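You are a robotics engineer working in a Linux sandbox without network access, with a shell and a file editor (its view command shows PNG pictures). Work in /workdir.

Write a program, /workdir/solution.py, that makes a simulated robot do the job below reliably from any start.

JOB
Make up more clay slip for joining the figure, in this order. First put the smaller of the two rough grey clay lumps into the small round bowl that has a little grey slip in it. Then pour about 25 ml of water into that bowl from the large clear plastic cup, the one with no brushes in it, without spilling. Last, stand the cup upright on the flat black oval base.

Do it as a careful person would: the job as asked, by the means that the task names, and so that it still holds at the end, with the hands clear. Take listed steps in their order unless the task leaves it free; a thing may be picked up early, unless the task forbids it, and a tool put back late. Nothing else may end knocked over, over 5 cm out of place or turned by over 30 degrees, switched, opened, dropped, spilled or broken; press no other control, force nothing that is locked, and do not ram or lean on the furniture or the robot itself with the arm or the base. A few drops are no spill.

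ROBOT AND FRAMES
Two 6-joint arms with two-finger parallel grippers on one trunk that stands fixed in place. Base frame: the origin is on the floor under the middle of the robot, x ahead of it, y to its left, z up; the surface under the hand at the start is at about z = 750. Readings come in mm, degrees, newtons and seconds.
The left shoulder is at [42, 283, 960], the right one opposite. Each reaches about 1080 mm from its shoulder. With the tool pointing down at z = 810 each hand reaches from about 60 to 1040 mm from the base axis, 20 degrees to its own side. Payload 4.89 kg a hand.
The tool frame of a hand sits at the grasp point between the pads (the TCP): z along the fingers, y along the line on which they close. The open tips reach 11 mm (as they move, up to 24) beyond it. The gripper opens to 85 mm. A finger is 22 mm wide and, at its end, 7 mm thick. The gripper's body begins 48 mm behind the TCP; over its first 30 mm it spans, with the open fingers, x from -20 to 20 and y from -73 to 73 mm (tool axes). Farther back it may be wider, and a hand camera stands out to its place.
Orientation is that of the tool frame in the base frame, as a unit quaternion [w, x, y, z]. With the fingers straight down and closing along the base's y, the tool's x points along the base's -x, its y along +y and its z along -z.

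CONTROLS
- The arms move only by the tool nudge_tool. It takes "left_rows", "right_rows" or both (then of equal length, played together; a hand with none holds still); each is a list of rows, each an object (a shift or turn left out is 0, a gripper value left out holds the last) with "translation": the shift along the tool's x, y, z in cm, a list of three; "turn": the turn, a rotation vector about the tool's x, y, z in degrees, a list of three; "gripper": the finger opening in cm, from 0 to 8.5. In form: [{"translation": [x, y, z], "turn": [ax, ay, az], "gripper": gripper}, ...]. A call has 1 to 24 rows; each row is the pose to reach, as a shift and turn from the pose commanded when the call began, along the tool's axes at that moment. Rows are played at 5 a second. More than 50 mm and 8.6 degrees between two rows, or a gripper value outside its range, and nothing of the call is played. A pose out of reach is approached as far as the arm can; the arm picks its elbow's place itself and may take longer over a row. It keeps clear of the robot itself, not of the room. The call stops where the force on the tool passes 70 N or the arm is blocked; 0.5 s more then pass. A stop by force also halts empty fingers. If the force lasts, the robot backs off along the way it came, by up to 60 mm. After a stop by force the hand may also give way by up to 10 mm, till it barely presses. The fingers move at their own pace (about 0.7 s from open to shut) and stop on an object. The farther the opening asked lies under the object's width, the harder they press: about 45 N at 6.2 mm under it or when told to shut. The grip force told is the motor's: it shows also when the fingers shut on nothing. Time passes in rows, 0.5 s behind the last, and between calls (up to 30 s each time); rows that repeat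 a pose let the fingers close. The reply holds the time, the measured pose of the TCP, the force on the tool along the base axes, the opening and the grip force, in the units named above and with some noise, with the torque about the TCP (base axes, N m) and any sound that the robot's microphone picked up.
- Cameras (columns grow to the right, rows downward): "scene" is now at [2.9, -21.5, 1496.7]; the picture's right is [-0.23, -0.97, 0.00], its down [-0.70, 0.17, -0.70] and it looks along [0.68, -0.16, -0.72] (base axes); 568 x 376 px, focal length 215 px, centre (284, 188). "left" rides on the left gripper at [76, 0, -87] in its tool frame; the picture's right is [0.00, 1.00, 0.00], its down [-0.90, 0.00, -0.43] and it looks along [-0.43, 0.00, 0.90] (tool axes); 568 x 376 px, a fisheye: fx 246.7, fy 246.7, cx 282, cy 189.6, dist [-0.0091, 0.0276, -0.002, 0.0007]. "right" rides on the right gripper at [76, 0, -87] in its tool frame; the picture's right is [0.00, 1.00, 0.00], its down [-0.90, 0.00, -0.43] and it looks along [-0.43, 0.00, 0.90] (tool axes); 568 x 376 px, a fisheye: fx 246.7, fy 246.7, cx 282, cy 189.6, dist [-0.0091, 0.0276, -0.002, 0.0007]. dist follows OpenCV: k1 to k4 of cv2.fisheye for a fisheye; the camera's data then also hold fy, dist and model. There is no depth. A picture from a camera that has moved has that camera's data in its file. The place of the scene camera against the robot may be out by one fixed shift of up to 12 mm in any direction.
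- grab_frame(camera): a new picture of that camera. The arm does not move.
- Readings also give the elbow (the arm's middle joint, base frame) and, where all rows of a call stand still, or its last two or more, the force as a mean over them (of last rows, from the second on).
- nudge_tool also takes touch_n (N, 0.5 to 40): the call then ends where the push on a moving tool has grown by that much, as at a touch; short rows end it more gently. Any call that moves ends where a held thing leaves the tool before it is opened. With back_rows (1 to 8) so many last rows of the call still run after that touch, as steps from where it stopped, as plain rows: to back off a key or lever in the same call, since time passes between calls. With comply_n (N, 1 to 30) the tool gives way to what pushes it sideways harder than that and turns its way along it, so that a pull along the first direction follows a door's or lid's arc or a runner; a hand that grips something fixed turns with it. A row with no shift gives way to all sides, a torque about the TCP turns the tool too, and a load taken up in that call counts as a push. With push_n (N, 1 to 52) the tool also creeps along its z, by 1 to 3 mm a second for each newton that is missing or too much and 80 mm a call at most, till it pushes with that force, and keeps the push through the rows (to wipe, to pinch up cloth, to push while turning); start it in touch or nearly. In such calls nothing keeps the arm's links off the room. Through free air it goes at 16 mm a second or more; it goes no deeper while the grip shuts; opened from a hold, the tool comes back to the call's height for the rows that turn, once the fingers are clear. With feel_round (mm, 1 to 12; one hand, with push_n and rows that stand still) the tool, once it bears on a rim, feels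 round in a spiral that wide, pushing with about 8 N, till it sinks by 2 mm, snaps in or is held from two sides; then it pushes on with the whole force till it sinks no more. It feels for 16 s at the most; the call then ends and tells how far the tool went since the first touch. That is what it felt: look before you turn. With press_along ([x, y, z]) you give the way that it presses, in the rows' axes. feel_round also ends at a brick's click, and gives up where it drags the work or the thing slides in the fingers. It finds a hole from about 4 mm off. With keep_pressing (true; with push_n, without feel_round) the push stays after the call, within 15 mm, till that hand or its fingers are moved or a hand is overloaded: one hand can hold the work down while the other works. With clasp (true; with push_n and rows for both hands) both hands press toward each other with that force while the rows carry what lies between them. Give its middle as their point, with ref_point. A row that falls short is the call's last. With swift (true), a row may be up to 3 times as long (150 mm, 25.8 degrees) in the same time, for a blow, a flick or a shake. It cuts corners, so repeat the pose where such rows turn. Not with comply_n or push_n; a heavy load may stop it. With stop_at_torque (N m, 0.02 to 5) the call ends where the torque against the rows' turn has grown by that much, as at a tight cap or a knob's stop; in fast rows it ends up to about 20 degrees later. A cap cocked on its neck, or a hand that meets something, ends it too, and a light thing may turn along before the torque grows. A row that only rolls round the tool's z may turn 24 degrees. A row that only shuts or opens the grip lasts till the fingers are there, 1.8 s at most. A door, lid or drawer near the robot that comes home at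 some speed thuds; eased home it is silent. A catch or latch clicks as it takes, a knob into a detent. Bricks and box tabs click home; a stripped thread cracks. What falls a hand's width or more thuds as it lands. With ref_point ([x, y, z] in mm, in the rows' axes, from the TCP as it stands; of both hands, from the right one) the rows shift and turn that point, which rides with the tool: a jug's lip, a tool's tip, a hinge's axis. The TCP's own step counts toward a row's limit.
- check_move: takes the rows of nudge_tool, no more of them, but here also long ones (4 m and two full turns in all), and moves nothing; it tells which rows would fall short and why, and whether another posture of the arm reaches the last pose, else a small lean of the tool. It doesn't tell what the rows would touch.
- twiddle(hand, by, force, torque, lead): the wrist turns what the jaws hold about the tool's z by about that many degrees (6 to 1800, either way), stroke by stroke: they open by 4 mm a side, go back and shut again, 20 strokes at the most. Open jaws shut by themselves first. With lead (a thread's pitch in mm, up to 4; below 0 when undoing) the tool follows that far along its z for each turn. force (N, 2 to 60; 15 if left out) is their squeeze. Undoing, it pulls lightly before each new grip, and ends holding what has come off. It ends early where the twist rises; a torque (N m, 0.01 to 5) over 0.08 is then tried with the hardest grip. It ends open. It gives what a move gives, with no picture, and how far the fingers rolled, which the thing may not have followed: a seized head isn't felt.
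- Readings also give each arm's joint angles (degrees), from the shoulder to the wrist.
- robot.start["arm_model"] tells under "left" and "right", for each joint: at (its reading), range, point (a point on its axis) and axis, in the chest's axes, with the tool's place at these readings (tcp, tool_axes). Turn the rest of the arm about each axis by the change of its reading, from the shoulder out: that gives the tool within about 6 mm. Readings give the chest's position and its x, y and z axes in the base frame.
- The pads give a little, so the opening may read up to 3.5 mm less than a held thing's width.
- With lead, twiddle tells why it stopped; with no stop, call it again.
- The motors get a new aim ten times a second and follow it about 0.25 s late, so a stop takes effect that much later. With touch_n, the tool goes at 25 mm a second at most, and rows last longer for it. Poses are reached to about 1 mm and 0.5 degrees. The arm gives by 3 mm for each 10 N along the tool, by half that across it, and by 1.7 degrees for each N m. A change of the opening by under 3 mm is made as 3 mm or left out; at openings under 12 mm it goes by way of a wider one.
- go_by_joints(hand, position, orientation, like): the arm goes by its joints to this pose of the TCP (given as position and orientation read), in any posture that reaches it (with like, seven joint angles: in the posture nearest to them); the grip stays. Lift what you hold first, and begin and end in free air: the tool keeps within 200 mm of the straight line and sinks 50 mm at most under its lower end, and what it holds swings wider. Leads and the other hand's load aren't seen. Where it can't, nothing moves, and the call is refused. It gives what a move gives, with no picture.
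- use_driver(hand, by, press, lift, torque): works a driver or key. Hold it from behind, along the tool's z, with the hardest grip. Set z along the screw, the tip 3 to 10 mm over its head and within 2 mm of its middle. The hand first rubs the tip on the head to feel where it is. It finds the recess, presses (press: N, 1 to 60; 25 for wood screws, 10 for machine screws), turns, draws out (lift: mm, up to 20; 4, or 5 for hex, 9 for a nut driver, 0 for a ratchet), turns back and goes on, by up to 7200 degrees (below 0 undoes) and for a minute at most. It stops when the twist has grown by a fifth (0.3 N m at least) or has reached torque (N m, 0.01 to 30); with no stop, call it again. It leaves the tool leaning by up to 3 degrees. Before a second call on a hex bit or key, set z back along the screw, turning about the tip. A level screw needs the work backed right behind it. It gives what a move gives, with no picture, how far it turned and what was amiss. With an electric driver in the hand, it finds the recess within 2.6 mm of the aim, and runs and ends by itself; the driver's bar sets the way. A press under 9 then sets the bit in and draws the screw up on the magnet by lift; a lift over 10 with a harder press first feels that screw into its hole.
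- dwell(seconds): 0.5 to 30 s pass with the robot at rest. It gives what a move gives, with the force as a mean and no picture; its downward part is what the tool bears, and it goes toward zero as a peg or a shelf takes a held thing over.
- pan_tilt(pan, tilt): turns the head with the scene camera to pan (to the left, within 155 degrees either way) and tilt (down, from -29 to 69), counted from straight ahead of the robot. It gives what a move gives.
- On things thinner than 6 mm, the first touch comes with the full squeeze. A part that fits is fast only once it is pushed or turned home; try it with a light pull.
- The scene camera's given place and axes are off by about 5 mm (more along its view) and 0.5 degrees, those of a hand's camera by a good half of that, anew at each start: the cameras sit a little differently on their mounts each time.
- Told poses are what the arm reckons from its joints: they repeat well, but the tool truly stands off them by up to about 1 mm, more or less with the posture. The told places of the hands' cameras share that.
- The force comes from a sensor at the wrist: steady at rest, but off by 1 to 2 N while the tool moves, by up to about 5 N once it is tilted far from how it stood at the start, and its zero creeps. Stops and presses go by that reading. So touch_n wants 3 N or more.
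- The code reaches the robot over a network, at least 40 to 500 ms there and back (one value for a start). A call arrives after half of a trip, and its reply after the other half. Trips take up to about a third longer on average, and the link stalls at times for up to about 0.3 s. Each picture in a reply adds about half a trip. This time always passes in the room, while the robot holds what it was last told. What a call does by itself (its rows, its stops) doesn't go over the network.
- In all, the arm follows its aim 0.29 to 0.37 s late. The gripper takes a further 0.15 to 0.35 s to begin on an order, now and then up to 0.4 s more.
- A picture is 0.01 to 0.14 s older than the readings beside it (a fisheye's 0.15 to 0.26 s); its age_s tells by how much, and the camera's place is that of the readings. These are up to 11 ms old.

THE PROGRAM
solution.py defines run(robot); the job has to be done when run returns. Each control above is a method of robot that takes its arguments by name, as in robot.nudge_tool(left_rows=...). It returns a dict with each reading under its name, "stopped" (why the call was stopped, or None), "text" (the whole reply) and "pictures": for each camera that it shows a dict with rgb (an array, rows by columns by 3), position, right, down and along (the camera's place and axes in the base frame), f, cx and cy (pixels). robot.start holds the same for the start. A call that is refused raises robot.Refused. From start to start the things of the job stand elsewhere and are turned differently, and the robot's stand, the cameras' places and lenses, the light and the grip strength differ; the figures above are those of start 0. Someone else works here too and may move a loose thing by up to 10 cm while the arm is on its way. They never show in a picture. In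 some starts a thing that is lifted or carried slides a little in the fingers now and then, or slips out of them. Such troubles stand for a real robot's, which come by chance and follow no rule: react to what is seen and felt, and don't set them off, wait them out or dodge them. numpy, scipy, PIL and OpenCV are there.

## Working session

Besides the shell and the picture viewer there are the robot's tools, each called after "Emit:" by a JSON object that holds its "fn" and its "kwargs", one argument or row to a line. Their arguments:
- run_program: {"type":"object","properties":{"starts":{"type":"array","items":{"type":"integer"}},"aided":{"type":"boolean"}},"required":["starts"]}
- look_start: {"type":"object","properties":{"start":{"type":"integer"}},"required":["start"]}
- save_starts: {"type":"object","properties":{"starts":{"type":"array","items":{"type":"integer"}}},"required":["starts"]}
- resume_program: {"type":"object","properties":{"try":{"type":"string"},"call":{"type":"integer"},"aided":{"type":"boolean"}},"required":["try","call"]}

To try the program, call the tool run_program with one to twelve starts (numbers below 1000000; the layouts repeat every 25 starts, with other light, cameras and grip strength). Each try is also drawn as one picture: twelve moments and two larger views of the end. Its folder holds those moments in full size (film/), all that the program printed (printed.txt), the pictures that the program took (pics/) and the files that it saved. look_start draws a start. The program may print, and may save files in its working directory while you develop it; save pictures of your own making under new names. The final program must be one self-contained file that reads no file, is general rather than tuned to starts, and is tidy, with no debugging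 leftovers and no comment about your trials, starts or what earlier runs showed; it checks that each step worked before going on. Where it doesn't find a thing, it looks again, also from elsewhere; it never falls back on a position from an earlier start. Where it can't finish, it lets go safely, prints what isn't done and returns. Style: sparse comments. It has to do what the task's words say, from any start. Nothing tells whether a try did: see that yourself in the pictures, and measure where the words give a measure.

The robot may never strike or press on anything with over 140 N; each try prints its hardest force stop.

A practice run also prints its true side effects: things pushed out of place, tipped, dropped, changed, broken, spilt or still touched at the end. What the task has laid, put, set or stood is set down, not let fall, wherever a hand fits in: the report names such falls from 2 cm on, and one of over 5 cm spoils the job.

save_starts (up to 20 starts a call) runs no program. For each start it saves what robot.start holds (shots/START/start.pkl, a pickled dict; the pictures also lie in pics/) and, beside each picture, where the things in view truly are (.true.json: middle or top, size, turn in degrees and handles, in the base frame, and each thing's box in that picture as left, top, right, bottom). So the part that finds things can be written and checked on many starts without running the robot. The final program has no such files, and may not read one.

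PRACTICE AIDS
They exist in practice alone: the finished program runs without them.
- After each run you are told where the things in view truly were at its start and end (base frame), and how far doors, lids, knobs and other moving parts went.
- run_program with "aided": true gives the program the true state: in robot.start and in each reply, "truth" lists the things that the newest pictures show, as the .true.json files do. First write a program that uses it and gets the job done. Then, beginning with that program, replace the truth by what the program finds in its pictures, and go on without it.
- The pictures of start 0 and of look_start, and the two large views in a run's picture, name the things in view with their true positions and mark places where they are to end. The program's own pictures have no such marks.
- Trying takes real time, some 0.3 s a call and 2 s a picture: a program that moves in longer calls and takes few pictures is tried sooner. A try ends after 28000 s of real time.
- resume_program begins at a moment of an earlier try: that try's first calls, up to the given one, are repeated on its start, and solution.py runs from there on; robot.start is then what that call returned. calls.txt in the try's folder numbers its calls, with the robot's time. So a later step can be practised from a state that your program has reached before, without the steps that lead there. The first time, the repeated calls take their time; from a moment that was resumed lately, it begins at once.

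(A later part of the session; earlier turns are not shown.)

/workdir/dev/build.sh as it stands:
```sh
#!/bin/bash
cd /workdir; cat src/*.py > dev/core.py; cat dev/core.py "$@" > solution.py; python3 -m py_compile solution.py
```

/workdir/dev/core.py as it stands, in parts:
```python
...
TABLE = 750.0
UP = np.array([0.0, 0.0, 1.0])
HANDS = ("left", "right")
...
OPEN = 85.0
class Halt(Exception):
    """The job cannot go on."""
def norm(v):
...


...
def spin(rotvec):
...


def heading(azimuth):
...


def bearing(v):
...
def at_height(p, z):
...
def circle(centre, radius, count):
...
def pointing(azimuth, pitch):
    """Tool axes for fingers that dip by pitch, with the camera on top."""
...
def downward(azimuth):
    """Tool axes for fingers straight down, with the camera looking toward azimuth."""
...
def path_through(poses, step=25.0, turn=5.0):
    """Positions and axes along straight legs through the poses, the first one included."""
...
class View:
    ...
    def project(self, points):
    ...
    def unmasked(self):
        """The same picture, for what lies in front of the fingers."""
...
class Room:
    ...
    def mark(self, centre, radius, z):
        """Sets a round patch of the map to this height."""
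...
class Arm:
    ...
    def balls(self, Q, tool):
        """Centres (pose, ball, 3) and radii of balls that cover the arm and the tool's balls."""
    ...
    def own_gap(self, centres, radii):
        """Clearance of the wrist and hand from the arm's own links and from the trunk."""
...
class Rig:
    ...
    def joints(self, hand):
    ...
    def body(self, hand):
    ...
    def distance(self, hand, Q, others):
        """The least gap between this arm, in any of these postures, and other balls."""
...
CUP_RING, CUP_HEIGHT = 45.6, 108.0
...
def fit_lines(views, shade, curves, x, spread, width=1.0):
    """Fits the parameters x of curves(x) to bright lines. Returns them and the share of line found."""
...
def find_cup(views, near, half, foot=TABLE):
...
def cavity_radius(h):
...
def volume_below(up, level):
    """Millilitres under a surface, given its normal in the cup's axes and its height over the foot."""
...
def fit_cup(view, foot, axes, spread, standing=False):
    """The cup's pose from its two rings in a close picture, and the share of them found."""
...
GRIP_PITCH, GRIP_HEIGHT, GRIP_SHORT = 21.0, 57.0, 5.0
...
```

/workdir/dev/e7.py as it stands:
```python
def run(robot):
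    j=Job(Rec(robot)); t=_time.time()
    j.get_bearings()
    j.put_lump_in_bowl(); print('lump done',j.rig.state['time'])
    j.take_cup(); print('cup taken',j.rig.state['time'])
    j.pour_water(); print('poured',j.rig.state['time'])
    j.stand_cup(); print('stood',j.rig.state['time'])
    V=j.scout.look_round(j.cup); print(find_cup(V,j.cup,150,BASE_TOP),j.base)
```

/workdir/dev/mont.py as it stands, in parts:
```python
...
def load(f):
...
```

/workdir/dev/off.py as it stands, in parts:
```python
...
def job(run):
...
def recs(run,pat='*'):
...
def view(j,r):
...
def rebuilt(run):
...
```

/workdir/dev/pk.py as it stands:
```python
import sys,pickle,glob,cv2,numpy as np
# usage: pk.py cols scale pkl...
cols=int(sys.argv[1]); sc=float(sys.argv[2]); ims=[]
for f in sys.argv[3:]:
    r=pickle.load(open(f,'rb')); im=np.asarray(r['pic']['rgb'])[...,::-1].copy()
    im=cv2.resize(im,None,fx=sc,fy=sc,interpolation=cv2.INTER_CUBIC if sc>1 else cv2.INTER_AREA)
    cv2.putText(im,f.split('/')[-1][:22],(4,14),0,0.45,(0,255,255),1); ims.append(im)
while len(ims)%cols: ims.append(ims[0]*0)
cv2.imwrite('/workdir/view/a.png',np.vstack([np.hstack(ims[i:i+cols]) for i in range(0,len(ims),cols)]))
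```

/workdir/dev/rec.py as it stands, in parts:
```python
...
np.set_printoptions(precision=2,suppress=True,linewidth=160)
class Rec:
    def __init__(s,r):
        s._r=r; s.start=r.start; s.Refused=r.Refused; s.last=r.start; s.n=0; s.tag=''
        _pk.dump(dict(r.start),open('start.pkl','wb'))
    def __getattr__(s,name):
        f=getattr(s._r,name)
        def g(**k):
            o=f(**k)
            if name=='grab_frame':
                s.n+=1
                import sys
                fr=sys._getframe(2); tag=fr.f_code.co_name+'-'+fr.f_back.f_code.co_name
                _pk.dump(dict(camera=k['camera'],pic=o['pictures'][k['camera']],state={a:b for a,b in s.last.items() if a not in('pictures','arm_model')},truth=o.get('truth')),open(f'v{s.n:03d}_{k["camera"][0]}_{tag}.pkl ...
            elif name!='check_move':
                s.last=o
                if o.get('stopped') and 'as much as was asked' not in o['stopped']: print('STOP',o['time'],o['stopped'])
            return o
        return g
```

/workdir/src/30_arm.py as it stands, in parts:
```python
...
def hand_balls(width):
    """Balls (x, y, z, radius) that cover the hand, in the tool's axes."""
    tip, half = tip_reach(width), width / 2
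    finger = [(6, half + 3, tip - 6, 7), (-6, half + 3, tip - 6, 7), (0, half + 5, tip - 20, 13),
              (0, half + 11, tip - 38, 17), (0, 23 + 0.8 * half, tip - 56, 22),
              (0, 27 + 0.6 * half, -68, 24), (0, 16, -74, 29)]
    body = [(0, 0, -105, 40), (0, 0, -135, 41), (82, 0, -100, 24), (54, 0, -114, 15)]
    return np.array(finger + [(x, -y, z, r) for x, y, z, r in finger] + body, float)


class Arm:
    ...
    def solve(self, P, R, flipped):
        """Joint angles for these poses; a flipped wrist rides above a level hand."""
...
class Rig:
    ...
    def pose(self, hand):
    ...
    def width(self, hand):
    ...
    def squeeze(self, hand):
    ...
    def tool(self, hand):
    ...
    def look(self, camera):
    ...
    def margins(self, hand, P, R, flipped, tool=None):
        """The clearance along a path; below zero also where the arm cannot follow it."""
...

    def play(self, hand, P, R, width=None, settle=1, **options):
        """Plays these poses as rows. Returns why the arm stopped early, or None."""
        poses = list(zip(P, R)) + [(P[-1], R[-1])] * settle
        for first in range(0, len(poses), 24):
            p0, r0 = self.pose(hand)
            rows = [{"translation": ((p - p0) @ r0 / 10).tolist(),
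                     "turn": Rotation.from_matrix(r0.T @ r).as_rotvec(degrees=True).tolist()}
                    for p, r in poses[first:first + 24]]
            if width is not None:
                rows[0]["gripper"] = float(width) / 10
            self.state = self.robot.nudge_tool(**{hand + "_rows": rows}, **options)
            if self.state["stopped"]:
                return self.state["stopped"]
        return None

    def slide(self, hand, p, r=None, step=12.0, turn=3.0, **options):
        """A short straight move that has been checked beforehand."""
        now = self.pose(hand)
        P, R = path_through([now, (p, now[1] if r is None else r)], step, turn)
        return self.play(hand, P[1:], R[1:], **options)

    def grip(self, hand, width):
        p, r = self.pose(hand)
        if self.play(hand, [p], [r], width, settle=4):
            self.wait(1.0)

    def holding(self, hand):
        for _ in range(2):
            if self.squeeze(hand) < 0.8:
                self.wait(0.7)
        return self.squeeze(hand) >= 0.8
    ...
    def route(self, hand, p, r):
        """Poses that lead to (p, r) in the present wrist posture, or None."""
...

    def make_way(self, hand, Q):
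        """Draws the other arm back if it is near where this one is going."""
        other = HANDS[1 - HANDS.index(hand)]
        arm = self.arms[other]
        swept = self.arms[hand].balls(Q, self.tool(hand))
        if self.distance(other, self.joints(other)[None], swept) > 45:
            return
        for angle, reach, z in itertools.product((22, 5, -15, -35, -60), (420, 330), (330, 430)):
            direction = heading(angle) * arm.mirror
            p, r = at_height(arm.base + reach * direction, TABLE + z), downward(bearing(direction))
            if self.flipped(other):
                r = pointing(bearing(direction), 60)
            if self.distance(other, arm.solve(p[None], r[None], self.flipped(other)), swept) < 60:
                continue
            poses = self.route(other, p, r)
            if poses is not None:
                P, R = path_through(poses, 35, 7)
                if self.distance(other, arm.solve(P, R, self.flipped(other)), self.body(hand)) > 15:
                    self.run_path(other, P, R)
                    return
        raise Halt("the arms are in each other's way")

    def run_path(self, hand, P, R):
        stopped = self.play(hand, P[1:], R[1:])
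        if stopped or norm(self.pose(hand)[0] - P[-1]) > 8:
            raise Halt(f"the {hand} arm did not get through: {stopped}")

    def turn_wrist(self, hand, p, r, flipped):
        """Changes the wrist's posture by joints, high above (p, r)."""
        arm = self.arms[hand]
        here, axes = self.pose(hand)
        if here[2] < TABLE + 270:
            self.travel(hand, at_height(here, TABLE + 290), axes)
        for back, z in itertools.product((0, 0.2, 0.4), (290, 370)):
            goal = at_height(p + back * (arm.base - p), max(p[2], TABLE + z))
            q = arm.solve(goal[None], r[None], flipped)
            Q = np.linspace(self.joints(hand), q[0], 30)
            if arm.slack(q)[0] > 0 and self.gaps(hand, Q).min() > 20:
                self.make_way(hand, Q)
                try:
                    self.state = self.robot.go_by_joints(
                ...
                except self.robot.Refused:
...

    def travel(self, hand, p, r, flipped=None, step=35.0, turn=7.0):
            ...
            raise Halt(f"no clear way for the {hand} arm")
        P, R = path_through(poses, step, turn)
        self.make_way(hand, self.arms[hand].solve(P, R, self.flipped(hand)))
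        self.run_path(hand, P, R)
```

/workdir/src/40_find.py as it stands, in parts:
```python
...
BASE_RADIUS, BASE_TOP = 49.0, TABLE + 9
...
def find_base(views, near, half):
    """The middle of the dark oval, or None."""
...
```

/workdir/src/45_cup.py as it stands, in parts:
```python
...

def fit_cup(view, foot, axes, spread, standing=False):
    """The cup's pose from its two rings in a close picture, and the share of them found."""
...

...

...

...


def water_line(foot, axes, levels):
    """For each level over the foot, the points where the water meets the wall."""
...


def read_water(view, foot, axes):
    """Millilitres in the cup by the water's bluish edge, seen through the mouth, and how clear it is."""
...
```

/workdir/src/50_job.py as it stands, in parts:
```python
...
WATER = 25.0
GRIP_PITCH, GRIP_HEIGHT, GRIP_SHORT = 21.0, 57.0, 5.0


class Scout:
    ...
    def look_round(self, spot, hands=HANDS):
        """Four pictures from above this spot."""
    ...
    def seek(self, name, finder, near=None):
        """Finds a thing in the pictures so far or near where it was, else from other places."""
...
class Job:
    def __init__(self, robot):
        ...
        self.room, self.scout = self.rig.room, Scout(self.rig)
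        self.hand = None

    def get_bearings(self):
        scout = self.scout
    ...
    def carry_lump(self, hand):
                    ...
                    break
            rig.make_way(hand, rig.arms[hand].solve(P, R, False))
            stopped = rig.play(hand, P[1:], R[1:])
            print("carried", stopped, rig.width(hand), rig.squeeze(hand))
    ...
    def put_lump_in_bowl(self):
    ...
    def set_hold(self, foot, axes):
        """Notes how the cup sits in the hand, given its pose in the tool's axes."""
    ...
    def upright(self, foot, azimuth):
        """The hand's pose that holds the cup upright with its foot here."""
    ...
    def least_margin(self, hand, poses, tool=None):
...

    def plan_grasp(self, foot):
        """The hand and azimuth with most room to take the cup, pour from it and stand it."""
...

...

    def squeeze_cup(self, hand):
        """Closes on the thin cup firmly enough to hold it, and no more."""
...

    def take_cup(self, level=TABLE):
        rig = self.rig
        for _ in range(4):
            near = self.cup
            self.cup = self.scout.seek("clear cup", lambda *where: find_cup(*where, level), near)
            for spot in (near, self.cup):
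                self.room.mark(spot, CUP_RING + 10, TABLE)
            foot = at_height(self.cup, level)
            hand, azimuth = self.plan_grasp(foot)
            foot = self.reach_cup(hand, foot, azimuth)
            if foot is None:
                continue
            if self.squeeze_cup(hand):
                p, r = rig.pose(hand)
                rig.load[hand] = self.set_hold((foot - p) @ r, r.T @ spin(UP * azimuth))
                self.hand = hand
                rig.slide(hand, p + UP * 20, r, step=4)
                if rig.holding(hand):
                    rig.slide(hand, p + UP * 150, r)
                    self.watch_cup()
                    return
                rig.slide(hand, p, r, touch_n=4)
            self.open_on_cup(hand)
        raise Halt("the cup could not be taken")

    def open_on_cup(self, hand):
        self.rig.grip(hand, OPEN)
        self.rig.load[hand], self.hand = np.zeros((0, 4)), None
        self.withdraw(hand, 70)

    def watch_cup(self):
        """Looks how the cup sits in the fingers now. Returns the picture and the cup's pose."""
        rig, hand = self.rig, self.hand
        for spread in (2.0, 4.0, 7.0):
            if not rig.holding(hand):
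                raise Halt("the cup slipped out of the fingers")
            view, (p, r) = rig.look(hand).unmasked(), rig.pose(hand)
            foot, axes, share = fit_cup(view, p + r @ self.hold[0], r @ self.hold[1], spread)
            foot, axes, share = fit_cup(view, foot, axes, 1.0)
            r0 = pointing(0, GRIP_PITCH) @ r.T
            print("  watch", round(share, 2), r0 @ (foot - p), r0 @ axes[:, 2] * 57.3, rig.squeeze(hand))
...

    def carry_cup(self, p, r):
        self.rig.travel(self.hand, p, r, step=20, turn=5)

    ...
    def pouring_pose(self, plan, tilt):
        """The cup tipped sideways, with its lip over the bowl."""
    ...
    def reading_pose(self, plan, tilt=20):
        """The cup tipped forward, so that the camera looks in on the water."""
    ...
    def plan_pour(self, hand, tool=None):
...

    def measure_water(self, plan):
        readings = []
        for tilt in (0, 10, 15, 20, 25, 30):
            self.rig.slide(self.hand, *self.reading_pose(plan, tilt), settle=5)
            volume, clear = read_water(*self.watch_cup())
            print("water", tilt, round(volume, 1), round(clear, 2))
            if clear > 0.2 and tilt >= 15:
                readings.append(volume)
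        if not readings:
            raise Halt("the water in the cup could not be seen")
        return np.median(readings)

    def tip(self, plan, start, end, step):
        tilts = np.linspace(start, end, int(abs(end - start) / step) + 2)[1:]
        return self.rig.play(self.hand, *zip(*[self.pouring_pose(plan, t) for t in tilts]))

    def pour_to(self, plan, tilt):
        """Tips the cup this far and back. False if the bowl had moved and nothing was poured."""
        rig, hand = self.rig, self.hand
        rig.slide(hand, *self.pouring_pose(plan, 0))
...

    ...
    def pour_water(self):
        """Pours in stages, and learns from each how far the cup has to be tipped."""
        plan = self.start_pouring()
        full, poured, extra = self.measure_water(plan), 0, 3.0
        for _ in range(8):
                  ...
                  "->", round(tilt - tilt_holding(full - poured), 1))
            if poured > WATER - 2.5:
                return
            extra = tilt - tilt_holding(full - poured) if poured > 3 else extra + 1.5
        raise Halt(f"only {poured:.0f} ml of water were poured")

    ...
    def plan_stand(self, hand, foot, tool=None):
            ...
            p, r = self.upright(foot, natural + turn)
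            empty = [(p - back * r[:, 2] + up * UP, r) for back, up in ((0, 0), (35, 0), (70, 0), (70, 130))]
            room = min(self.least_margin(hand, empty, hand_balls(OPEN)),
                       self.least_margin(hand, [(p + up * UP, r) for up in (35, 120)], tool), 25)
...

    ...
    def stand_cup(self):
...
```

```bash
cd /workdir
python3 - <<'E'
import re
s=open('/workdir/src/30_arm.py').read()
s=s.replace("(0, 27 + 0.6 * half, -68, 24), (0, 16, -74, 29)]","(0, 27 + 0.6 * half, -68, 24), (0, 16, -74, 29), (-43, 8, -88, 13), (-42, 7, -106, 13)]")
open('/workdir/src/30_arm.py','w').write(s)
E
bash dev/build.sh dev/rec.py dev/e7.py
cat > dev/t13.py <<'E'
from off import *
import pickle
for run,h in (('011_start2','right'),('011_start11','right')):
    j=rebuilt(run); pickle.dump((j.rig.mounts,j.cup),open(f'/workdir/dev/m_{run}.pkl','wb'))
    print(run,j.cup,j.rig.mounts[h])
    for r in recs(run,'*reach*')[:4]:
        v=view(j,r).unmasked(); p,R=j.rig.pose(h); az=bearing(R[:,2])
        foot=at_height(j.cup,TABLE)
        f,a,s=fit_cup(v,foot,spin(UP*az),3.0,True); f=at_height(f,TABLE)
        f2,a2,s2=fit_cup(v,f,spin(UP*az),2.0); f2,a2,s2=fit_cup(v,f2,a2,1.0)
        B=spin(UP*az)
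        print(r['name'],round(s,2),(f-foot)@B,'free',round(s2,2),(f2-f)@B,a2[:,2]@B*57.3)
E
cd dev; python3 t13.py
```

```text
011_start2 [ 778.63 -145.74  858.55] [-1.22 -1.94  1.73 -0.31 -0.03 -0.25]
v024_r_reach_cup-take_cup 0.99 [-0.09 -1.53  0.  ] free 0.99 [0.02 0.02 0.09] [-0.03 -0.02 57.3 ]
v025_r_reach_cup-take_cup 0.85 [ 0.09 -1.37  0.  ] free 0.84 [0.99 0.17 0.55] [-0.57 -0.08 57.3 ]
v026_r_reach_cup-take_cup 0.89 [ 0.19 -1.48  0.  ] free 0.9 [1.15 0.33 0.36] [-0.71 -0.19 57.3 ]
v027_r_reach_cup-take_cup 0.98 [-0.13 -1.73  0.  ] free 0.98 [ 2.94  0.32 -0.01] [-2.09 -0.28 57.26]
011_start11 [  447.38 -1150.21   858.9 ] [ 2.13  2.45 -1.42 -0.11 -0.15  0.16]
v024_r_reach_cup-take_cup 0.98 [-0.24 -0.55  0.  ] free 0.98 [ 0.21  0.03 -0.1 ] [-0.1  -0.03 57.3 ]
v025_r_reach_cup-take_cup 0.91 [-0.49 -1.14  0.  ] free 0.91 [ 1.29 -0.5  -0.4 ] [-0.53  0.32 57.3 ]
v026_r_reach_cup-take_cup 0.92 [-0.32 -0.88  0.  ] free 0.92 [ 1.8  -0.36 -0.7 ] [-0.88  0.28 57.29]
v031_r_reach_cup-take_cup 0.98 [-0.37 -0.9   0.  ] free 0.98 [ 0.16  0.05 -0.12] [-0.07 -0.03 57.3 ]
```

```bash
cd /workdir/dev; cat > t14.py <<'E'
from off import *
for run,n in (('011_start2',4),('011_start11',3)):
    j=job(run); m,cup=pickle.load(open(f'm_{run}.pkl','rb'))
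    for k in m: j.rig.mounts[k][:]=m[k]
    V=[view(j,r).unmasked() for r in recs(run,'*reach*')[:n]]
    foot=at_height(cup,TABLE)
    def rings(x): return foot+[x[0],x[1],0]+np.array([circle(UP*x[3],x[2],120),circle(UP*x[5],x[4],120)])
    x=[0,-1,45.6,108,42,86.6]
    for it in range(3):
        x,s=fit_lines(V,lambda v:v.light,rings,x,[1,1,.6,1,.6,1],1.4); print(run,x,s)
    if run=='011_start2':
        v=V[3]; im=cv2.resize(np.clip(v.rgb*1.5,0,255).astype(np.uint8)[...,::-1],None,fx=3,fy=3,interpolation=cv2.INTER_CUBIC)
        for ring in rings(x):
            for u in v.project(ring)[::3]: cv2.circle(im,tuple(((u+.5)*3).astype(int)),1,(0,0,255),-1)
        cv2.imwrite('../view/a.png',im[50:1050,300:1400])
E
python3 t14.py
```

```text
011_start2 [  0.74  -1.29  45.69 108.73  41.77  87.66] 0.9208333333333333
011_start2 [  0.73  -1.3   45.69 108.73  41.77  87.68] 0.921875
011_start2 [  0.72  -1.31  45.69 108.74  41.76  87.7 ] 0.921875
011_start11 [ -0.87  -0.21  46.09 107.22  42.01  85.88] 0.9388888888888889
011_start11 [ -0.87  -0.22  46.1  107.21  42.01  85.87] 0.9388888888888889
011_start11 [ -0.88  -0.22  46.1  107.2   42.01  85.87] 0.9388888888888889
```

View /workdir/view/a.png

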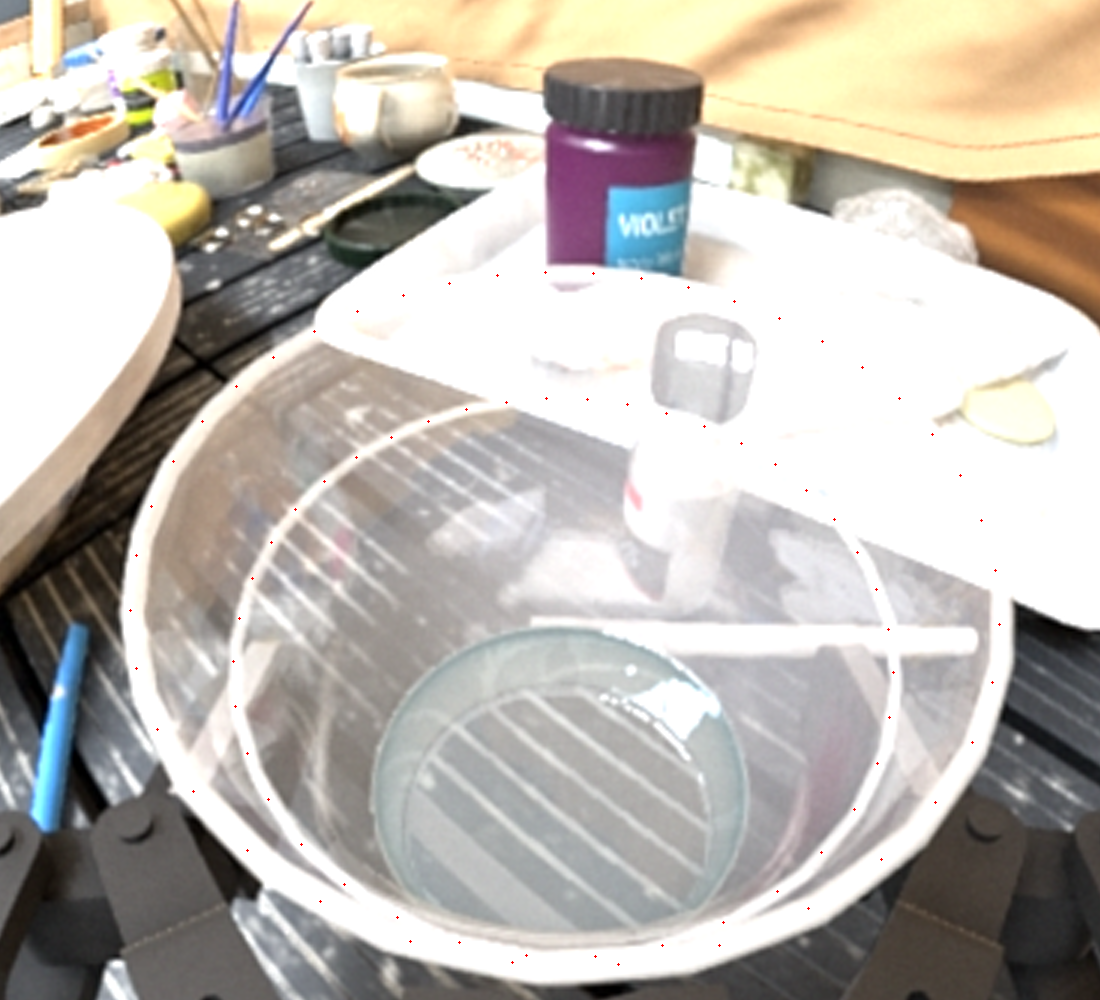

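```bash
cd /workdir; python3 - <<'E'
s=open('/workdir/src/45_cup.py').read()
old=s[s.index("def fit_cup("):s.index("def water_line(")]
new='''CUP_RINGS = np.array([circle(UP * CUP_HEIGHT, CUP_RING, 120), circle(UP * 86.8, 41.9, 120)])


def fit_cup(view, foot, axes, spread, rings=CUP_RINGS, standing=False):
    """The cup's pose from its two rings in a close picture, and the share of them found."""
    pivot = foot + 75 * axes[:, 2]

    def pose(x):
        turned = spin(axes @ [x[3], x[4], 0]) @ axes
        return pivot + x[:3] - 75 * turned[:, 2], turned

    def curves(x):
        foot, axes = pose(x)
        return foot + rings * [1 + x[5] / 45, 1 - x[5] / 45, 1] @ axes.T

    spreads = [spread, spread, 0.3, 0.05, 0.05, 0.05] if standing else [spread] * 5 + [0.4]
    x, share = fit_lines([view], lambda v: v.light, curves, np.zeros(6), spreads,
                         np.clip(220 / norm(view.place - pivot), 1, 2))
    return *pose(x), share


def rings_as_seen(view, foot, axes):
    """Where the rings appear to lie, in the axes of a cup whose pose is known."""
    seeming = fit_cup(view, *fit_cup(view, foot, axes, 1.5)[:2], 1.0)
    if seeming[2] < 0.75 or norm(seeming[0] - foot) > 7:
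        return CUP_RINGS
    return (seeming[0] + CUP_RINGS @ seeming[1].T - foot) @ axes


'''
open('/workdir/src/45_cup.py','w').write(s.replace(old,new))
E
bash dev/build.sh dev/rec.py dev/e7.py; cd dev; cat > t15.py <<'E'
from off import *
run='011_start2'; h='right'
j=job(run); m,cup=pickle.load(open(f'm_{run}.pkl','rb'))
for k in m: j.rig.mounts[k][:]=m[k]
r=recs(run,'*reach*')[3]; v=view(j,r).unmasked(); p,R=j.rig.pose(h); B=spin(UP*bearing(R[:,2]))
foot=at_height(fit_cup(v,at_height(cup,TABLE),B,3.0,standing=True)[0],TABLE)
rings=rings_as_seen(v,foot,B); hold=((foot-p)@R,R.T@B); print((foot-p)@B)
for r in recs(run,'*watch*'):
    v=view(j,r).unmasked(); p,R=j.rig.pose(h)
    f,a,s=fit_cup(v,p+R@hold[0],R@hold[1],2.0,rings); f,a,s=fit_cup(v,f,a,1.0,rings)
    hold=((f-p)@R,R.T@a); r0=pointing(0,GRIP_PITCH)@R.T
    print(r['name'][:5],round(s,2),r0@(f-p),r0@a[:,2]*57.3,'tilt',round(np.degrees(np.arccos(a[2,2]))),np.round(read_water(v,f,a),2))
E
python3 t15.py
```

```text
[  3.53   0.34 -59.1 ]
v028_ 0.89 [  6.75   0.8  -60.89] [-1.04  0.09 57.29] tilt 1 [86.23  0.52]
v029_ 0.99 [  6.46   0.6  -61.  ] [-1.07  0.25 57.29] tilt 2 [86.98  0.5 ]
v030_ 1.0 [  6.67   0.61 -60.8 ] [-1.09  0.38 57.29] tilt 12 [88.33  0.48]
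v031_ 1.0 [  6.51   0.83 -61.01] [-0.99  0.23 57.29] tilt 13 [88.09  0.51]
v032_ 1.0 [  6.6    0.87 -61.02] [-1.05  0.2  57.29] tilt 13 [88.75  0.5 ]
v033_ 1.0 [  6.53   0.85 -60.98] [-1.01  0.2  57.29] tilt 13 [88.08  0.52]
v034_ 1.0 [  6.56   0.85 -60.97] [-1.02  0.21 57.29] tilt 13 [88.07  0.51]
v038_ 1.0 [  6.65   0.77 -61.01] [-1.09  0.44 57.29] tilt 2 [50.59  0.39]
v039_ 1.0 [  7.09   0.73 -60.7 ] [-1.23  0.32 57.29] tilt 11 [51.49  0.46]
v040_ 1.0 [  6.84   0.5  -61.06] [-1.1   0.22 57.29] tilt 13 [51.29  0.49]
v041_ 1.0 [  6.99   0.5  -61.06] [-1.2   0.22 57.29] tilt 13 [51.88  0.49]
v042_ 1.0 [  6.99   0.49 -61.07] [-1.19  0.23 57.29] tilt 13 [51.89  0.49]
v043_ 1.0 [  6.96   0.5  -61.07] [-1.16  0.22 57.29] tilt 13 [51.9  0.5]
```

```bash
cd /workdir/dev; cat > t16.py <<'E'
from off import *
run='011_start2'; h='right'
j=job(run)
print(j.rig.arms[h].low,j.rig.arms[h].high)
for r in recs(run,'*watch*')[:8]+recs(run,'*pour_to*'):
    st=r['state']; j.rig.state=st; p,R=j.rig.pose(h)
    Q=j.rig.joints(h)[None]; c,rad=j.rig.arms[h].balls(Q,hand_balls(75))
    print(r['name'][:5],p,round(np.degrees(np.arcsin(-R[2,2]))),Q[0],'own',j.rig.arms[h].own_gap(c,rad).round(),'other',round(j.rig.distance(h,Q,j.rig.body('left'))),st['left_position'],st['stopped'])
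print(st['text'][:600]); print(recs(run,'*watch*')[5]['state']['text'][:1500])
E
python3 t16.py
```

```text
[-170.  -95.    2.  -66. -170. -175.] [170. 112. 164. 273. 170. 175.]
v028_ [ 777.  -150.1  959. ] 21 [ -1.5  34.6  81.7  -1.9 -50.5 -18.9] own [136.] other 329 [646.9, 287.7, 923.2] None
v029_ [484.2 286.9 909.5] 24 [ 52.3  42.9  73.2   1.9 -98.8   3.2] own [89.] other 60 [450.1, 264.0, 1180.2] None
v030_ [484.  287.2 910.7] 34 [ 52.   46.1  62.6 -15.8 -97.7   5.4] own [90.] other 13 [450.1, 264.0, 1180.2] None
v031_ [484.1 287.2 910.6] 35 [ 51.9  46.4  61.7 -17.3 -97.6   5.6] own [90.] other 9 [450.1, 264.0, 1180.2] None
v032_ [484.  287.2 910.6] 35 [ 51.9  46.4  61.7 -17.3 -97.6   5.6] own [90.] other 9 [450.1, 264.0, 1180.2] None
v033_ [484.  287.2 910.6] 35 [ 51.9  46.4  61.7 -17.3 -97.6   5.6] own [90.] other 9 [450.1, 264.0, 1180.2] None
v034_ [484.  287.2 910.6] 35 [ 51.9  46.4  61.7 -17.3 -97.6   5.6] own [90.] other 9 [450.1, 264.0, 1180.2] None
v038_ [484.8 285.8 909.3] 24 [ 52.2  42.9  73.1   1.6 -98.7   3.8] own [89.] other 59 [450.1, 264.0, 1180.2] None
v035_ [503.9 299.2 886.1] 36 [ 45.8  49.6  59.6 -17.2 -78.3  25.6] own [111.] other 21 [450.1, 264.0, 1180.2] None
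v036_ [520.1 293.7 868.4] 38 [ 39.8  56.3  49.7 -28.6 -60.4  38.1] own [128.] other 94 [450.1, 264.0, 1180.2] None
v037_ [525.2 292.3 851.7] 35 [ 37.   61.4  44.4 -32.3 -50.2  45.3] own [136.] other 149 [450.1, 264.0, 1180.2] None
time: 183.2
left_position: [450.1, 264.0, 1180.2]
left_orientation: [-0.001, 0.192, 0.981, -0.002]
left_contact_force: [0.3, -0.2, 0.2]
left_mean force: [0.32, 0.09, 0.09]
left_wrist_torque: [0.04, 0.04, 0.0]
left_gripper_width: 85.3
left_grasp_force: 0.1
left_joint angles: [3.1, -12.3, 0.0, 95.4, 82.9, 89.8, -19.0]
left_elbow: [-30.9, 417.8, 1374.9]
right_position: [525.2, 292.3, 851.7]
right_orientation: [-0.461, 0.885, 0.058, 0.044]
right_contact_force: [-0.7, 1.1, -0.6]
right_mean force: [-0.82, 0.94, -0.59]
right_wrist_torque: [-0.04, -0.02, 0.01]
right_gripper_width: 74.9
right_grasp_for
time: 163.4
left_position: [450.1, 264.0, 1180.2]
left_orientation: [-0.001, 0.192, 0.981, -0.002]
left_contact_force: [0.0, -0.2, 0.1]
left_wrist_torque: [0.03, 0.01, -0.01]
left_gripper_width: 85.3
left_grasp_force: 0.1
left_joint angles: [3.1, -12.3, 0.0, 95.4, 82.9, 89.8, -19.0]
left_elbow: [-30.9, 417.8, 1374.9]
right_position: [484.0, 287.2, 910.6]
right_orientation: [-0.169, 0.827, 0.321, 0.43]
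right_contact_force: [-1.0, -2.3, -2.1]
right_wrist_torque: [0.31, -0.15, 0.2]
right_gripper_width: 74.9
right_grasp_force: 8.4
right_joint angles: [51.9, 46.4, 0.0, 61.7, -17.3, -97.6, 5.6]
right_elbow: [244.1, -173.0, 1253.0]
right hand out of reach, approached as far as the arm can: row 2 (row 2: the arm would meet the other arm; short by 0.0 mm and 6.0 degrees)
right joints allow a turn about the tool's z of: [170.0, -180.0]
chest position: [0.1, -0.0, 959.9]
chest axes: [[1.0, 0.0, 0.0], [0.0, 1.0, 0.0], [0.0, 0.0, 1.0]]
head pan, tilt: [-8.5, 56.2]
```

```bash
cd /workdir/dev; cat > t17.py <<'E'
from off import *
for run,n in (('011_start2',4),('011_start11',3)):
    j=job(run); m,cup=pickle.load(open(f'm_{run}.pkl','rb'))
    for k in m: j.rig.mounts[k][:]=m[k]
    V=[view(j,r).unmasked() for r in recs(run,'*look_round*')[:4]+recs(run,'*reach*')[:n]]
    foot=at_height(cup,TABLE)
    for v in V: print(np.round(read_water(v,foot+[.5,-1,0]if n==4 else foot+[-.8,-.2,0],np.eye(3)),2),end='')
    print()
    for VV in (V[:4],V[:5]+V[7:]):
      for h0 in (26,32):
        x=[0,0,cavity_radius(h0),h0]
        for it in range(3):
            x,s=fit_lines(VV,lambda v:v.blue*2,lambda x:circle(foot+[x[0],x[1],x[3]],x[2],90),x,[1,1,1,3],1.0)
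        print(run,x,round(s,2),cavity_radius(x[3]),volume_below(UP,x[3]))
E
python3 t17.py
```

```text
[84.25  0.46][82.24  0.48][76.97  0.28][83.58  0.15][84.92  0.44][91.62  0.4 ][90.25  0.56][90.93  0.27]
011_start2 [ 0.06  0.02 32.43 34.76] 0.83 32.96268529856849 94.8781420737438
011_start2 [ 0.06  0.02 32.39 35.15] 0.82 33.015404923695925 96.20984873033622
011_start2 [ 0.46 -0.39 32.67 33.97] 0.74 32.85359492779884 92.18959553475851
011_start2 [ 0.39 -0.5  32.69 33.95] 0.74 32.85112468012639 92.12787527294167
[92.3   0.46][89.56  0.37][85.54  0.2 ][90.93  0.23][88.93  0.43][318.77   0.18][90.93  0.4 ]
011_start11 [ 0.59 -0.47 31.22 40.15] 0.77 33.700298623198975 113.67617553361715
011_start11 [ 0.62 -0.56 31.28 39.36] 0.78 33.59283725317592 110.90622415258487
011_start11 [ 0.49 -1.03 31.86 36.19] 0.71 33.157673951894296 99.77013404600866
011_start11 [ 0.41 -0.72 32.17 35.93] 0.68 33.12284631749134 98.8807621406087
```

```bash
cd /workdir; python3 - <<'E'
import re
def sub(path,old,new,count=1):
    s=open(path).read(); assert old in s,(path,old[:60]); open(path,'w').write(s.replace(old,new,count))
def between(path,a,b,new):
    s=open(path).read(); i=s.index(a); k=s.index(b,i) if b else len(s); open(path,'w').write(s[:i]+new+s[k:])
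A='src/30_arm.py'; J='src/50_job.py'
between(A,"    def play(self","    def grip(self",'''    def play(self, hand, P, R, width=None, settle=1, **options):
        """Plays these poses as rows. Returns why the arm stopped early, or None."""
        poses = list(zip(P, R)) + [(P[-1], R[-1])] * settle
        for first in range(0, len(poses), 24):
            p0, r0 = self.pose(hand)
            rows = [{"translation": ((p - p0) @ r0 / 10).tolist(),
                     "turn": Rotation.from_matrix(r0.T @ r).as_rotvec(degrees=True).tolist()}
                    for p, r in poses[first:first + 24]]
            if width is not None:
                rows[0]["gripper"] = float(width) / 10
            self.state = self.robot.nudge_tool(**{hand + "_rows": rows}, **options)
            if self.state["stopped"]:
                return self.state["stopped"]
            (p, r), (p0, r0) = poses[first + len(rows) - 1], self.pose(hand)
            if norm(p - p0) > 8 or Rotation.from_matrix(r0.T @ r).magnitude() > np.radians(3):
                print("SHORT", hand, p - p0, self.state["text"][-400:])  # dbg
                return "it fell short"
        return None

    def move(self, hand, P, R, **options):
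        self.make_way(hand, self.arms[hand].solve(np.array(P), np.array(R), self.flipped(hand)))
        return self.play(hand, P, R, **options)

    def slide(self, hand, p, r=None, step=12.0, turn=3.0, **options):
        """A short straight move that has been checked beforehand."""
        now = self.pose(hand)
        P, R = path_through([now, (p, now[1] if r is None else r)], step, turn)
        return self.move(hand, P[1:], R[1:], **options)

''')
between(A,"    def make_way(self","    def turn_wrist(self",'''    def make_way(self, hand, Q):
        """Draws the other arm back if it is near where this one is going."""
        other = HANDS[1 - HANDS.index(hand)]
        arm, flipped = self.arms[other], self.flipped(other)
        swept, here = self.arms[hand].balls(Q, self.tool(hand)), self.body(hand)
        now = self.distance(other, self.joints(other)[None], swept)
        if now > 45:
            return
        spots = []
        for angle, reach, z in itertools.product((20, 0, -20, -40, -60), (300, 420), (340, 480)):
            direction = heading(angle) * arm.mirror
            p = at_height(arm.base + reach * direction, TABLE + z)
            r = pointing(bearing(direction), 30) if flipped else downward(bearing(direction))
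            if self.margins(other, p[None], r[None], flipped)[0] > 25:
                gap = self.distance(other, arm.solve(p[None], r[None], flipped), swept)
                spots.append((min(gap, 260) - 0.01 * z + 0.1 * angle, p, r))
        least = min(15, self.distance(other, self.joints(other)[None], here) - 2)
        for gap, p, r in sorted(spots, key=lambda spot: -spot[0]):
            poses = self.route(other, p, r) if gap > now + 5 else None
            if poses is not None:
                P, R = path_through(poses, 35, 7)
                if self.distance(other, arm.solve(P, R, flipped), here) > least:
                    self.play(other, P[1:], R[1:])
                    break
        if self.distance(other, self.joints(other)[None], swept) < 12:
            raise Halt("the arms are in each other's way")

''')
between(A,"        P, R = path_through(poses, step, turn)\n        self.make_way",None,'''        P, R = path_through(poses, step, turn)
        stopped = self.move(hand, P[1:], R[1:])
        if stopped:
            raise Halt(f"the {hand} arm did not get through: {stopped}")


''')
sub(J,'''            rig.make_way(hand, rig.arms[hand].solve(P, R, False))
            stopped = rig.play(hand, P[1:], R[1:])''','''            stopped = rig.move(hand, P[1:], R[1:])''')
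sub(J,"GRIP_PITCH, GRIP_HEIGHT, GRIP_SHORT = 21.0, 57.0, 5.0\n","""GRIP_PITCH, GRIP_HEIGHT, GRIP_SHORT = 21.0, 57.0, 5.0
WAY_OUT = ((0, 0), (22, 0), (45, 22), (45, 90), (45, 150))
""")
between(J,"    def plan_grasp(self","    def squeeze_cup(self",'''    @staticmethod
    def way_out(p, r):
        """The poses by which the open hand leaves the cup."""
        return [(p - back * r[:, 2] + up * UP, r) for back, up in WAY_OUT]

    def plan_grasp(self, foot, shunned):
        """The hand and azimuth with most room to take the cup, pour from it and stand it."""
        axes = pointing(0, GRIP_PITCH).T
        load = self.set_hold(axes @ (-UP * GRIP_HEIGHT) + [0, 0, GRIP_SHORT], axes)
        loaded, options = np.vstack([hand_balls(74), load]), []
        for hand in HANDS:
            later = self.plan_stand(hand, self.base, loaded)[0]
            if not self.poured:
                later = min(later, self.plan_pour(hand, loaded)[0])
            natural = bearing(foot - self.rig.arms[hand].base)
            for azimuth in natural + np.arange(-120, 121, 3):
                p, r = self.upright(foot, azimuth)
                poses = self.way_out(p, r) + [(p + up * UP, r) for up in (50, 100, 150)]
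                room = min(self.least_margin(hand, poses, hand_balls(OPEN)), 30) - abs(azimuth - natural) / 40
                room -= sum(8 * max(0, 1 - norm(heading(azimuth) - heading(a)) / 0.25) for a in shunned)
                options.append((room + min(later - 5, 0), hand, azimuth))
        rating, hand, azimuth = max(options)
        print("grasp", round(rating, 1), hand, round(azimuth), np.round(max(o for o in options if o[1] != hand)[::2]))  # dbg
        if rating < -6:
            raise Halt("no room to take the cup and pour from it")
        return hand, azimuth

    def reach_cup(self, hand, foot, azimuth):
        """Brings the open fingers round the cup. Returns its foot, or None if they did not get there."""
        rig = self.rig
        if rig.width(hand) < OPEN - 1:
            rig.grip(hand, OPEN)
        rig.travel(hand, *self.way_out(*self.upright(foot, azimuth))[-1], True)
        for leg in (3, 2, 1, 0):
            poses = self.way_out(*self.upright(foot, azimuth))
            touched = rig.slide(hand, *poses[leg], **({"touch_n": 4} if leg < 3 else {}))
            view = rig.look(hand).unmasked()
            seen, axes, share = fit_cup(view, foot, spin(UP * azimuth), 3.0, standing=True)
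            print("reach", leg, bool(touched), seen - foot, round(share, 2))  # dbg
            if touched or share < 0.6 or norm(seen - foot) > (3.5, 3.5, 6, 10)[leg]:
                for pose in poses[leg + 1:]:
                    rig.slide(hand, *pose, step=8)
                return None
            foot = at_height(seen, foot[2])
        self.rings = rings_as_seen(view, foot, axes)
        return foot

''')
between(J,"    def take_cup(self","    def carry_cup(self",'''    def take_cup(self, level=TABLE):
        rig, shunned = self.rig, []
        for _ in range(5):
            near = self.cup
            self.cup = self.scout.seek("clear cup", lambda *where: find_cup(*where, level), near)
            for spot in (near, self.cup):
                self.room.mark(spot, CUP_RING + 10, TABLE)
            if norm((self.cup - near)[:2]) > 8:
                shunned = []
            hand, azimuth = self.plan_grasp(at_height(self.cup, level), shunned)
            shunned.append(azimuth)
            foot = self.reach_cup(hand, at_height(self.cup, level), azimuth)
            if foot is None:
                continue
            if self.squeeze_cup(hand):
                p, r = rig.pose(hand)
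                rig.load[hand] = self.set_hold((foot - p) @ r, r.T @ spin(UP * azimuth))
                self.hand, self.cup_home = hand, foot
                rig.slide(hand, p + UP * 20, r, step=4)
                if rig.holding(hand):
                    self.watch_cup()
                    rig.slide(hand, p + UP * 150, r)
                    return
                rig.slide(hand, p, r, touch_n=4)
            self.open_on_cup(hand)
        raise Halt("the cup could not be taken")

    def open_on_cup(self, hand):
        rig = self.rig
        rig.grip(hand, OPEN)
        rig.load[hand], self.hand = np.zeros((0, 4)), None
        P, R = path_through(self.way_out(*rig.pose(hand)), 8)
        rig.move(hand, P[1:], R[1:])

    def watch_cup(self):
        """Looks how the cup sits in the fingers now. Returns the picture and the cup's pose."""
        rig, hand = self.rig, self.hand
        for spread in (2.0, 4.0, 7.0):
            if not rig.holding(hand):
                raise Halt("the cup slipped out of the fingers")
            view, (p, r) = rig.look(hand).unmasked(), rig.pose(hand)
            foot, axes, share = fit_cup(view, p + r @ self.hold[0], r @ self.hold[1], spread, self.rings)
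            foot, axes, share = fit_cup(view, foot, axes, 1.0, self.rings)
            r0 = pointing(0, GRIP_PITCH) @ r.T  # dbg
            print("  watch", round(share, 2), (r0 @ (foot - p)).round(1), (r0 @ axes[:, 2] * 57.3).round(1)[:2], rig.squeeze(hand))  # dbg
            if share > 0.75:
                rig.load[hand] = self.set_hold((foot - p) @ r, r.T @ axes)
                break
        return view, p + r @ self.hold[0], r @ self.hold[1]

''')
between(J,"    def measure_water(self","    def pour_to(self",'''    def measure_water(self, plan):
        readings = []
        for tilt in (20, 14, 8, 17, 11):
            self.rig.slide(self.hand, *self.reading_pose(plan, tilt), settle=5)
            volume, clear = read_water(*self.watch_cup())
            print("water", tilt, round(volume, 1), round(clear, 2))  # dbg
            if clear > 0.2:
                readings.append(volume)
            if len(readings) >= 2 and np.diff(np.sort(readings)).min() < 1.5:
                break
        if not readings:
            raise Halt("the water in the cup could not be seen")
        return np.median(readings)

    def tip(self, plan, start, end, step):
        tilts = np.linspace(start, end, int(abs(end - start) / step) + 2)[1:]
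        return self.rig.move(self.hand, *zip(*[self.pouring_pose(plan, t) for t in tilts]))

''')
sub(J,"self.measure_water(plan), 0, 3.0","self.measure_water(plan), 0, 0.5")
sub(J,'''            if poured > WATER - 2.5:
                return''','''            if poured > WATER - 2.5:
                self.poured = True
                return''')
sub(J,"        self.hand = None\n\n    def get_bearings","        self.hand, self.poured = None, False\n\n    def get_bearings")
sub(J,'''            empty = [(p - back * r[:, 2] + up * UP, r) for back, up in ((0, 0), (35, 0), (70, 0), (70, 130))]
            room = min(self.least_margin(hand, empty, hand_balls(OPEN)),''','''            room = min(self.least_margin(hand, self.way_out(p, r), hand_balls(OPEN)),''')
E
grep -n "print(" src/*.py | grep -v "# dbg"; bash dev/build.sh dev/rec.py dev/e7.py
```

```text
src/40_find.py:195:    print("match", match.max(), column - reach, row - reach)
src/50_job.py:159:        print("lump", lump, [(round(o[0], 1), o[1], bearing(-o[2][:, 0])) for o in options])
src/50_job.py:171:                print("grip", width, rig.width(hand), rig.squeeze(hand))
src/50_job.py:202:            print("carried", stopped, rig.width(hand), rig.squeeze(hand))
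src/50_job.py:213:            print("bowl", self.bowl, seen)
src/50_job.py:226:        print("release", rig.pose(hand)[0], rig.width(hand), rig.squeeze(hand), slack)
src/50_job.py:242:        print("in bowl", self.bowl, rough)
src/50_job.py:329:            print("squeeze", width, self.rig.width(hand), force)
src/50_job.py:400:                print("past", name, near, found)
src/50_job.py:456:            print("bowl", stop, self.bowl, seen)
src/50_job.py:470:        print("pour plan", rating, plan)
src/50_job.py:489:            print("POUR", round(tilt, 1), "extra", round(extra, 1), "full", round(full, 1), "poured", round(poured, 1),
src/50_job.py:511:        print("stand", rating, azimuth)
src/50_job.py:521:        print("down", touched, p + r @ self.hold[0] - foot, rig.state[hand + "_contact_force"], rig.squeeze(hand))
```

```bash
cd /workdir; python3 - <<'E'
import re
for f in ('src/40_find.py','src/50_job.py'):
    s=open(f).read()
    s=s.replace('''round(poured, 1),
                  "->"''','''round(poured, 1), "->"''')
    s='\n'.join(l+'  # dbg' if l.strip().startswith('print(') and not l.endswith('# dbg') else l for l in s.split('\n'))
    open(f,'w').write(s)
s=open('dev/rec.py').read()
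s=s.replace("class Rec:","""import builtins as _b
_now=[0]
def print(*a):
    t=' '.join(str(round(float(x),2)) if isinstance(x,(float,np.floating)) else str(x) for x in a).replace('np.float64','')
    open('log.txt','a').write(f'{_now[0]:.0f} {t}\\n')
    if t.startswith(('POUR','STOP','SHORT','Not done','END','Done')): _b.print(t[:200])
class Rec:""").replace("                s.last=o\n","                s.last=o; _now[0]=o['time']\n")
open('dev/rec.py','w').write(s)
E
cat > dev/e7.py <<'E'
def run(robot):
    j=Job(Rec(robot)); t=_time.time()
    j.get_bearings()
    j.put_lump_in_bowl(); print('lump done')
    j.take_cup(); print('cup taken')
    j.pour_water(); print('poured')
    j.stand_cup(); print('stood')
    V=j.scout.look_round(j.cup); print('END',find_cup(V,j.cup,150,BASE_TOP),j.base,find_base(V,j.base,100))
E
bash dev/build.sh dev/rec.py dev/e7.py
```

```text
(no output)
```

Emit:
{"fn": "run_program", "kwargs": {
  "starts": [2,11]
}}

```text
start 2: the program crashed; ended at 236 s after 124 calls; force stops 0; side effects: water cup broken; water cup is still touched; picture: runs/014_start2/film.png
truly, at the start (base frame, mm): small clay lump middle [632.0, 72.0, 820.0]; slip bowl middle [593.0, 277.0, 770.0], turned -90.0 degrees; clear water cup middle [780.0, -148.0, 804.0], turned -142.0 degrees; black oval base middle [344.0, -139.0, 754.0], turned 43.0 degrees; spray button middle [635.0, -141.0, 876.0], slid to -0.0 (shut 0.0, open 6.0); big clay lump middle [702.0, 157.0, 821.0]; clay-crusted tub middle [600.0, 426.0, 812.0], turned -50.0 degrees; blue paint tube middle [648.0, 322.0, 761.0], turned -36.0 degrees; turntable plate middle [686.0, 115.0, 804.0], turned to -0.0 degrees (shut 0.0, open 360.0); pink-tipped stick middle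 [666.0, 263.0, 754.0], turned -31.0 degrees; grey wooden stick middle [675.0, 272.0, 754.0], turned -26.0 degrees; small spray bottle middle [635.0, -141.0, 807.0], turned -90.0 degrees; cream plastic smoother middle [572.0, 340.0, 751.0], turned -6.0 degrees; blue ball tool middle [646.0, 379.0, 756.0], turned 176.0 degrees; lid middle [657.0, 414.0, 764.0], turned -16.0 degrees; lid middle [745.0, 354.0, 764.0], turned -150.0 degrees
truly, at the end (base frame, mm): small clay lump middle [591.0, 277.0, 764.0]; slip bowl middle [593.0, 277.0, 770.0], turned -90.0 degrees; clear water cup middle [483.0, 285.0, 906.0], turned -142.0 degrees; cream plastic smoother middle [572.0, 340.0, 751.0], turned -6.0 degrees; clay-crusted tub middle [600.0, 426.0, 812.0], turned -50.0 degrees; blue paint tube middle [648.0, 322.0, 761.0], turned -36.0 degrees; pink-tipped stick middle [666.0, 263.0, 754.0], turned -31.0 degrees; grey wooden stick middle [675.0, 272.0, 754.0], turned -26.0 degrees; blue ball tool middle [646.0, 379.0, 756.0], turned 176.0 degrees; lid middle [657.0, 414.0, 764.0], turned -16.0 degrees; big clay lump middle [702.0, 157.0, 821.0]; yellow paint pot middle [662.0, 436.0, 764.0], turned -16.0 degrees; turntable plate middle [686.0, 115.0, 804.0], turned to 0.1 degrees (shut 0.0, open 360.0); lid middle [745.0, 354.0, 764.0], turned -150.0 degrees; pink paint pot middle [755.0, 337.0, 764.0], turned -150.0 degrees; blue cone tool middle [769.0, 370.0, 754.0], turned -60.0 degrees
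truly, parts that move: spray button slides from 0 (shut) to 6 (open) mm: -0 at the start, -0 to -0 on the way, -0 at the end; turntable plate turns from 0 (shut) to 360 (open) degrees: -0 at the start, -0 to 0.2 on the way, 0.1 at the end
STOP 138.8 stopped in row 5 (right hand): the held thing left the tool; the commanded pose is now the measured one
POUR 67.3 extra 0.5 full 83.2 poured 15.5 -> 0.4
Traceback (most recent call last):
  File "solution.py", line 1483, in run
    j.pour_water(); print('poured')
    ~~~~~~~~~~~~^^
  File "solution.py", line 1411, in pour_water
    poured = full - self.measure_water(plan)
                    ~~~~~~~~~~~~~~~~~~^^^^^^
  File "solution.py", line 1364, in measure_water
    raise Halt("the water in the cup could not be seen")
<run_path>.Halt: the water in the cup could not be seen

start 11: the program crashed; ended at 226 s after 110 calls; force stops 0; side effects: spilled 4 ml or g; water cup is still touched; something was spilt; picture: runs/014_start11/film.png
truly, at the start (base frame, mm): small clay lump middle [498.0, -891.0, 820.0]; slip bowl middle [615.0, -719.0, 770.0], turned -135.0 degrees; clear water cup middle [447.0, -1151.0, 804.0], turned 173.0 degrees; black oval base middle [65.0, -886.0, 754.0], turned 148.0 degrees; cream plastic smoother middle [645.0, -659.0, 751.0], turned -51.0 degrees; clay-crusted tub middle [725.0, -618.0, 812.0], turned -95.0 degrees; blue paint tube middle [686.0, -725.0, 761.0], turned -81.0 degrees; big clay lump middle [608.0, -880.0, 821.0]; blue ball tool middle [725.0, -684.0, 756.0], turned 131.0 degrees; turntable plate middle [567.0, -898.0, 804.0], turned to -0.0 degrees (shut 0.0, open 360.0); yellow paint pot middle [777.0, -655.0, 764.0], turned -61.0 degrees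; white turntable middle [567.0, -898.0, 772.0], turned -135.0 degrees
truly, at the end (base frame, mm): small clay lump middle [614.0, -718.0, 764.0]; slip bowl middle [615.0, -719.0, 770.0], turned -135.0 degrees; clear water cup middle [-177.0, -874.0, 1056.0], turned -178.0 degrees; black oval base middle [65.0, -886.0, 754.0], turned 148.0 degrees
truly, parts that move: turntable plate turns from 0 (shut) to 360 (open) degrees: -0 at the start, -0.2 to -0 on the way, -0.2 at the end; spray button slides from 0 (shut) to 6 (open) mm: -0 at the start, -0 to -0 on the way, -0 at the end
POUR 66.0 extra 0.5 full 92.4 poured 24.5 -> -0.9
Traceback (most recent call last):
  File "solution.py", line 1484, in run
    j.stand_cup(); print('stood')
    ~~~~~~~~~~~^^
  File "solution.py", line 1448, in stand_cup
    self.base = self.look_past_cup("oval base", find_base, self.base)
                ~~~~~~~~~~~~~~~~~~^^^^^^^^^^^^^^^^^^^^^^^^^^^^^^^^^^^
  File "solution.py", line 1326, in look_past_cup
    raise Halt(f"the {name} was not found again")
<run_path>.Halt: the oval base was not found again
```

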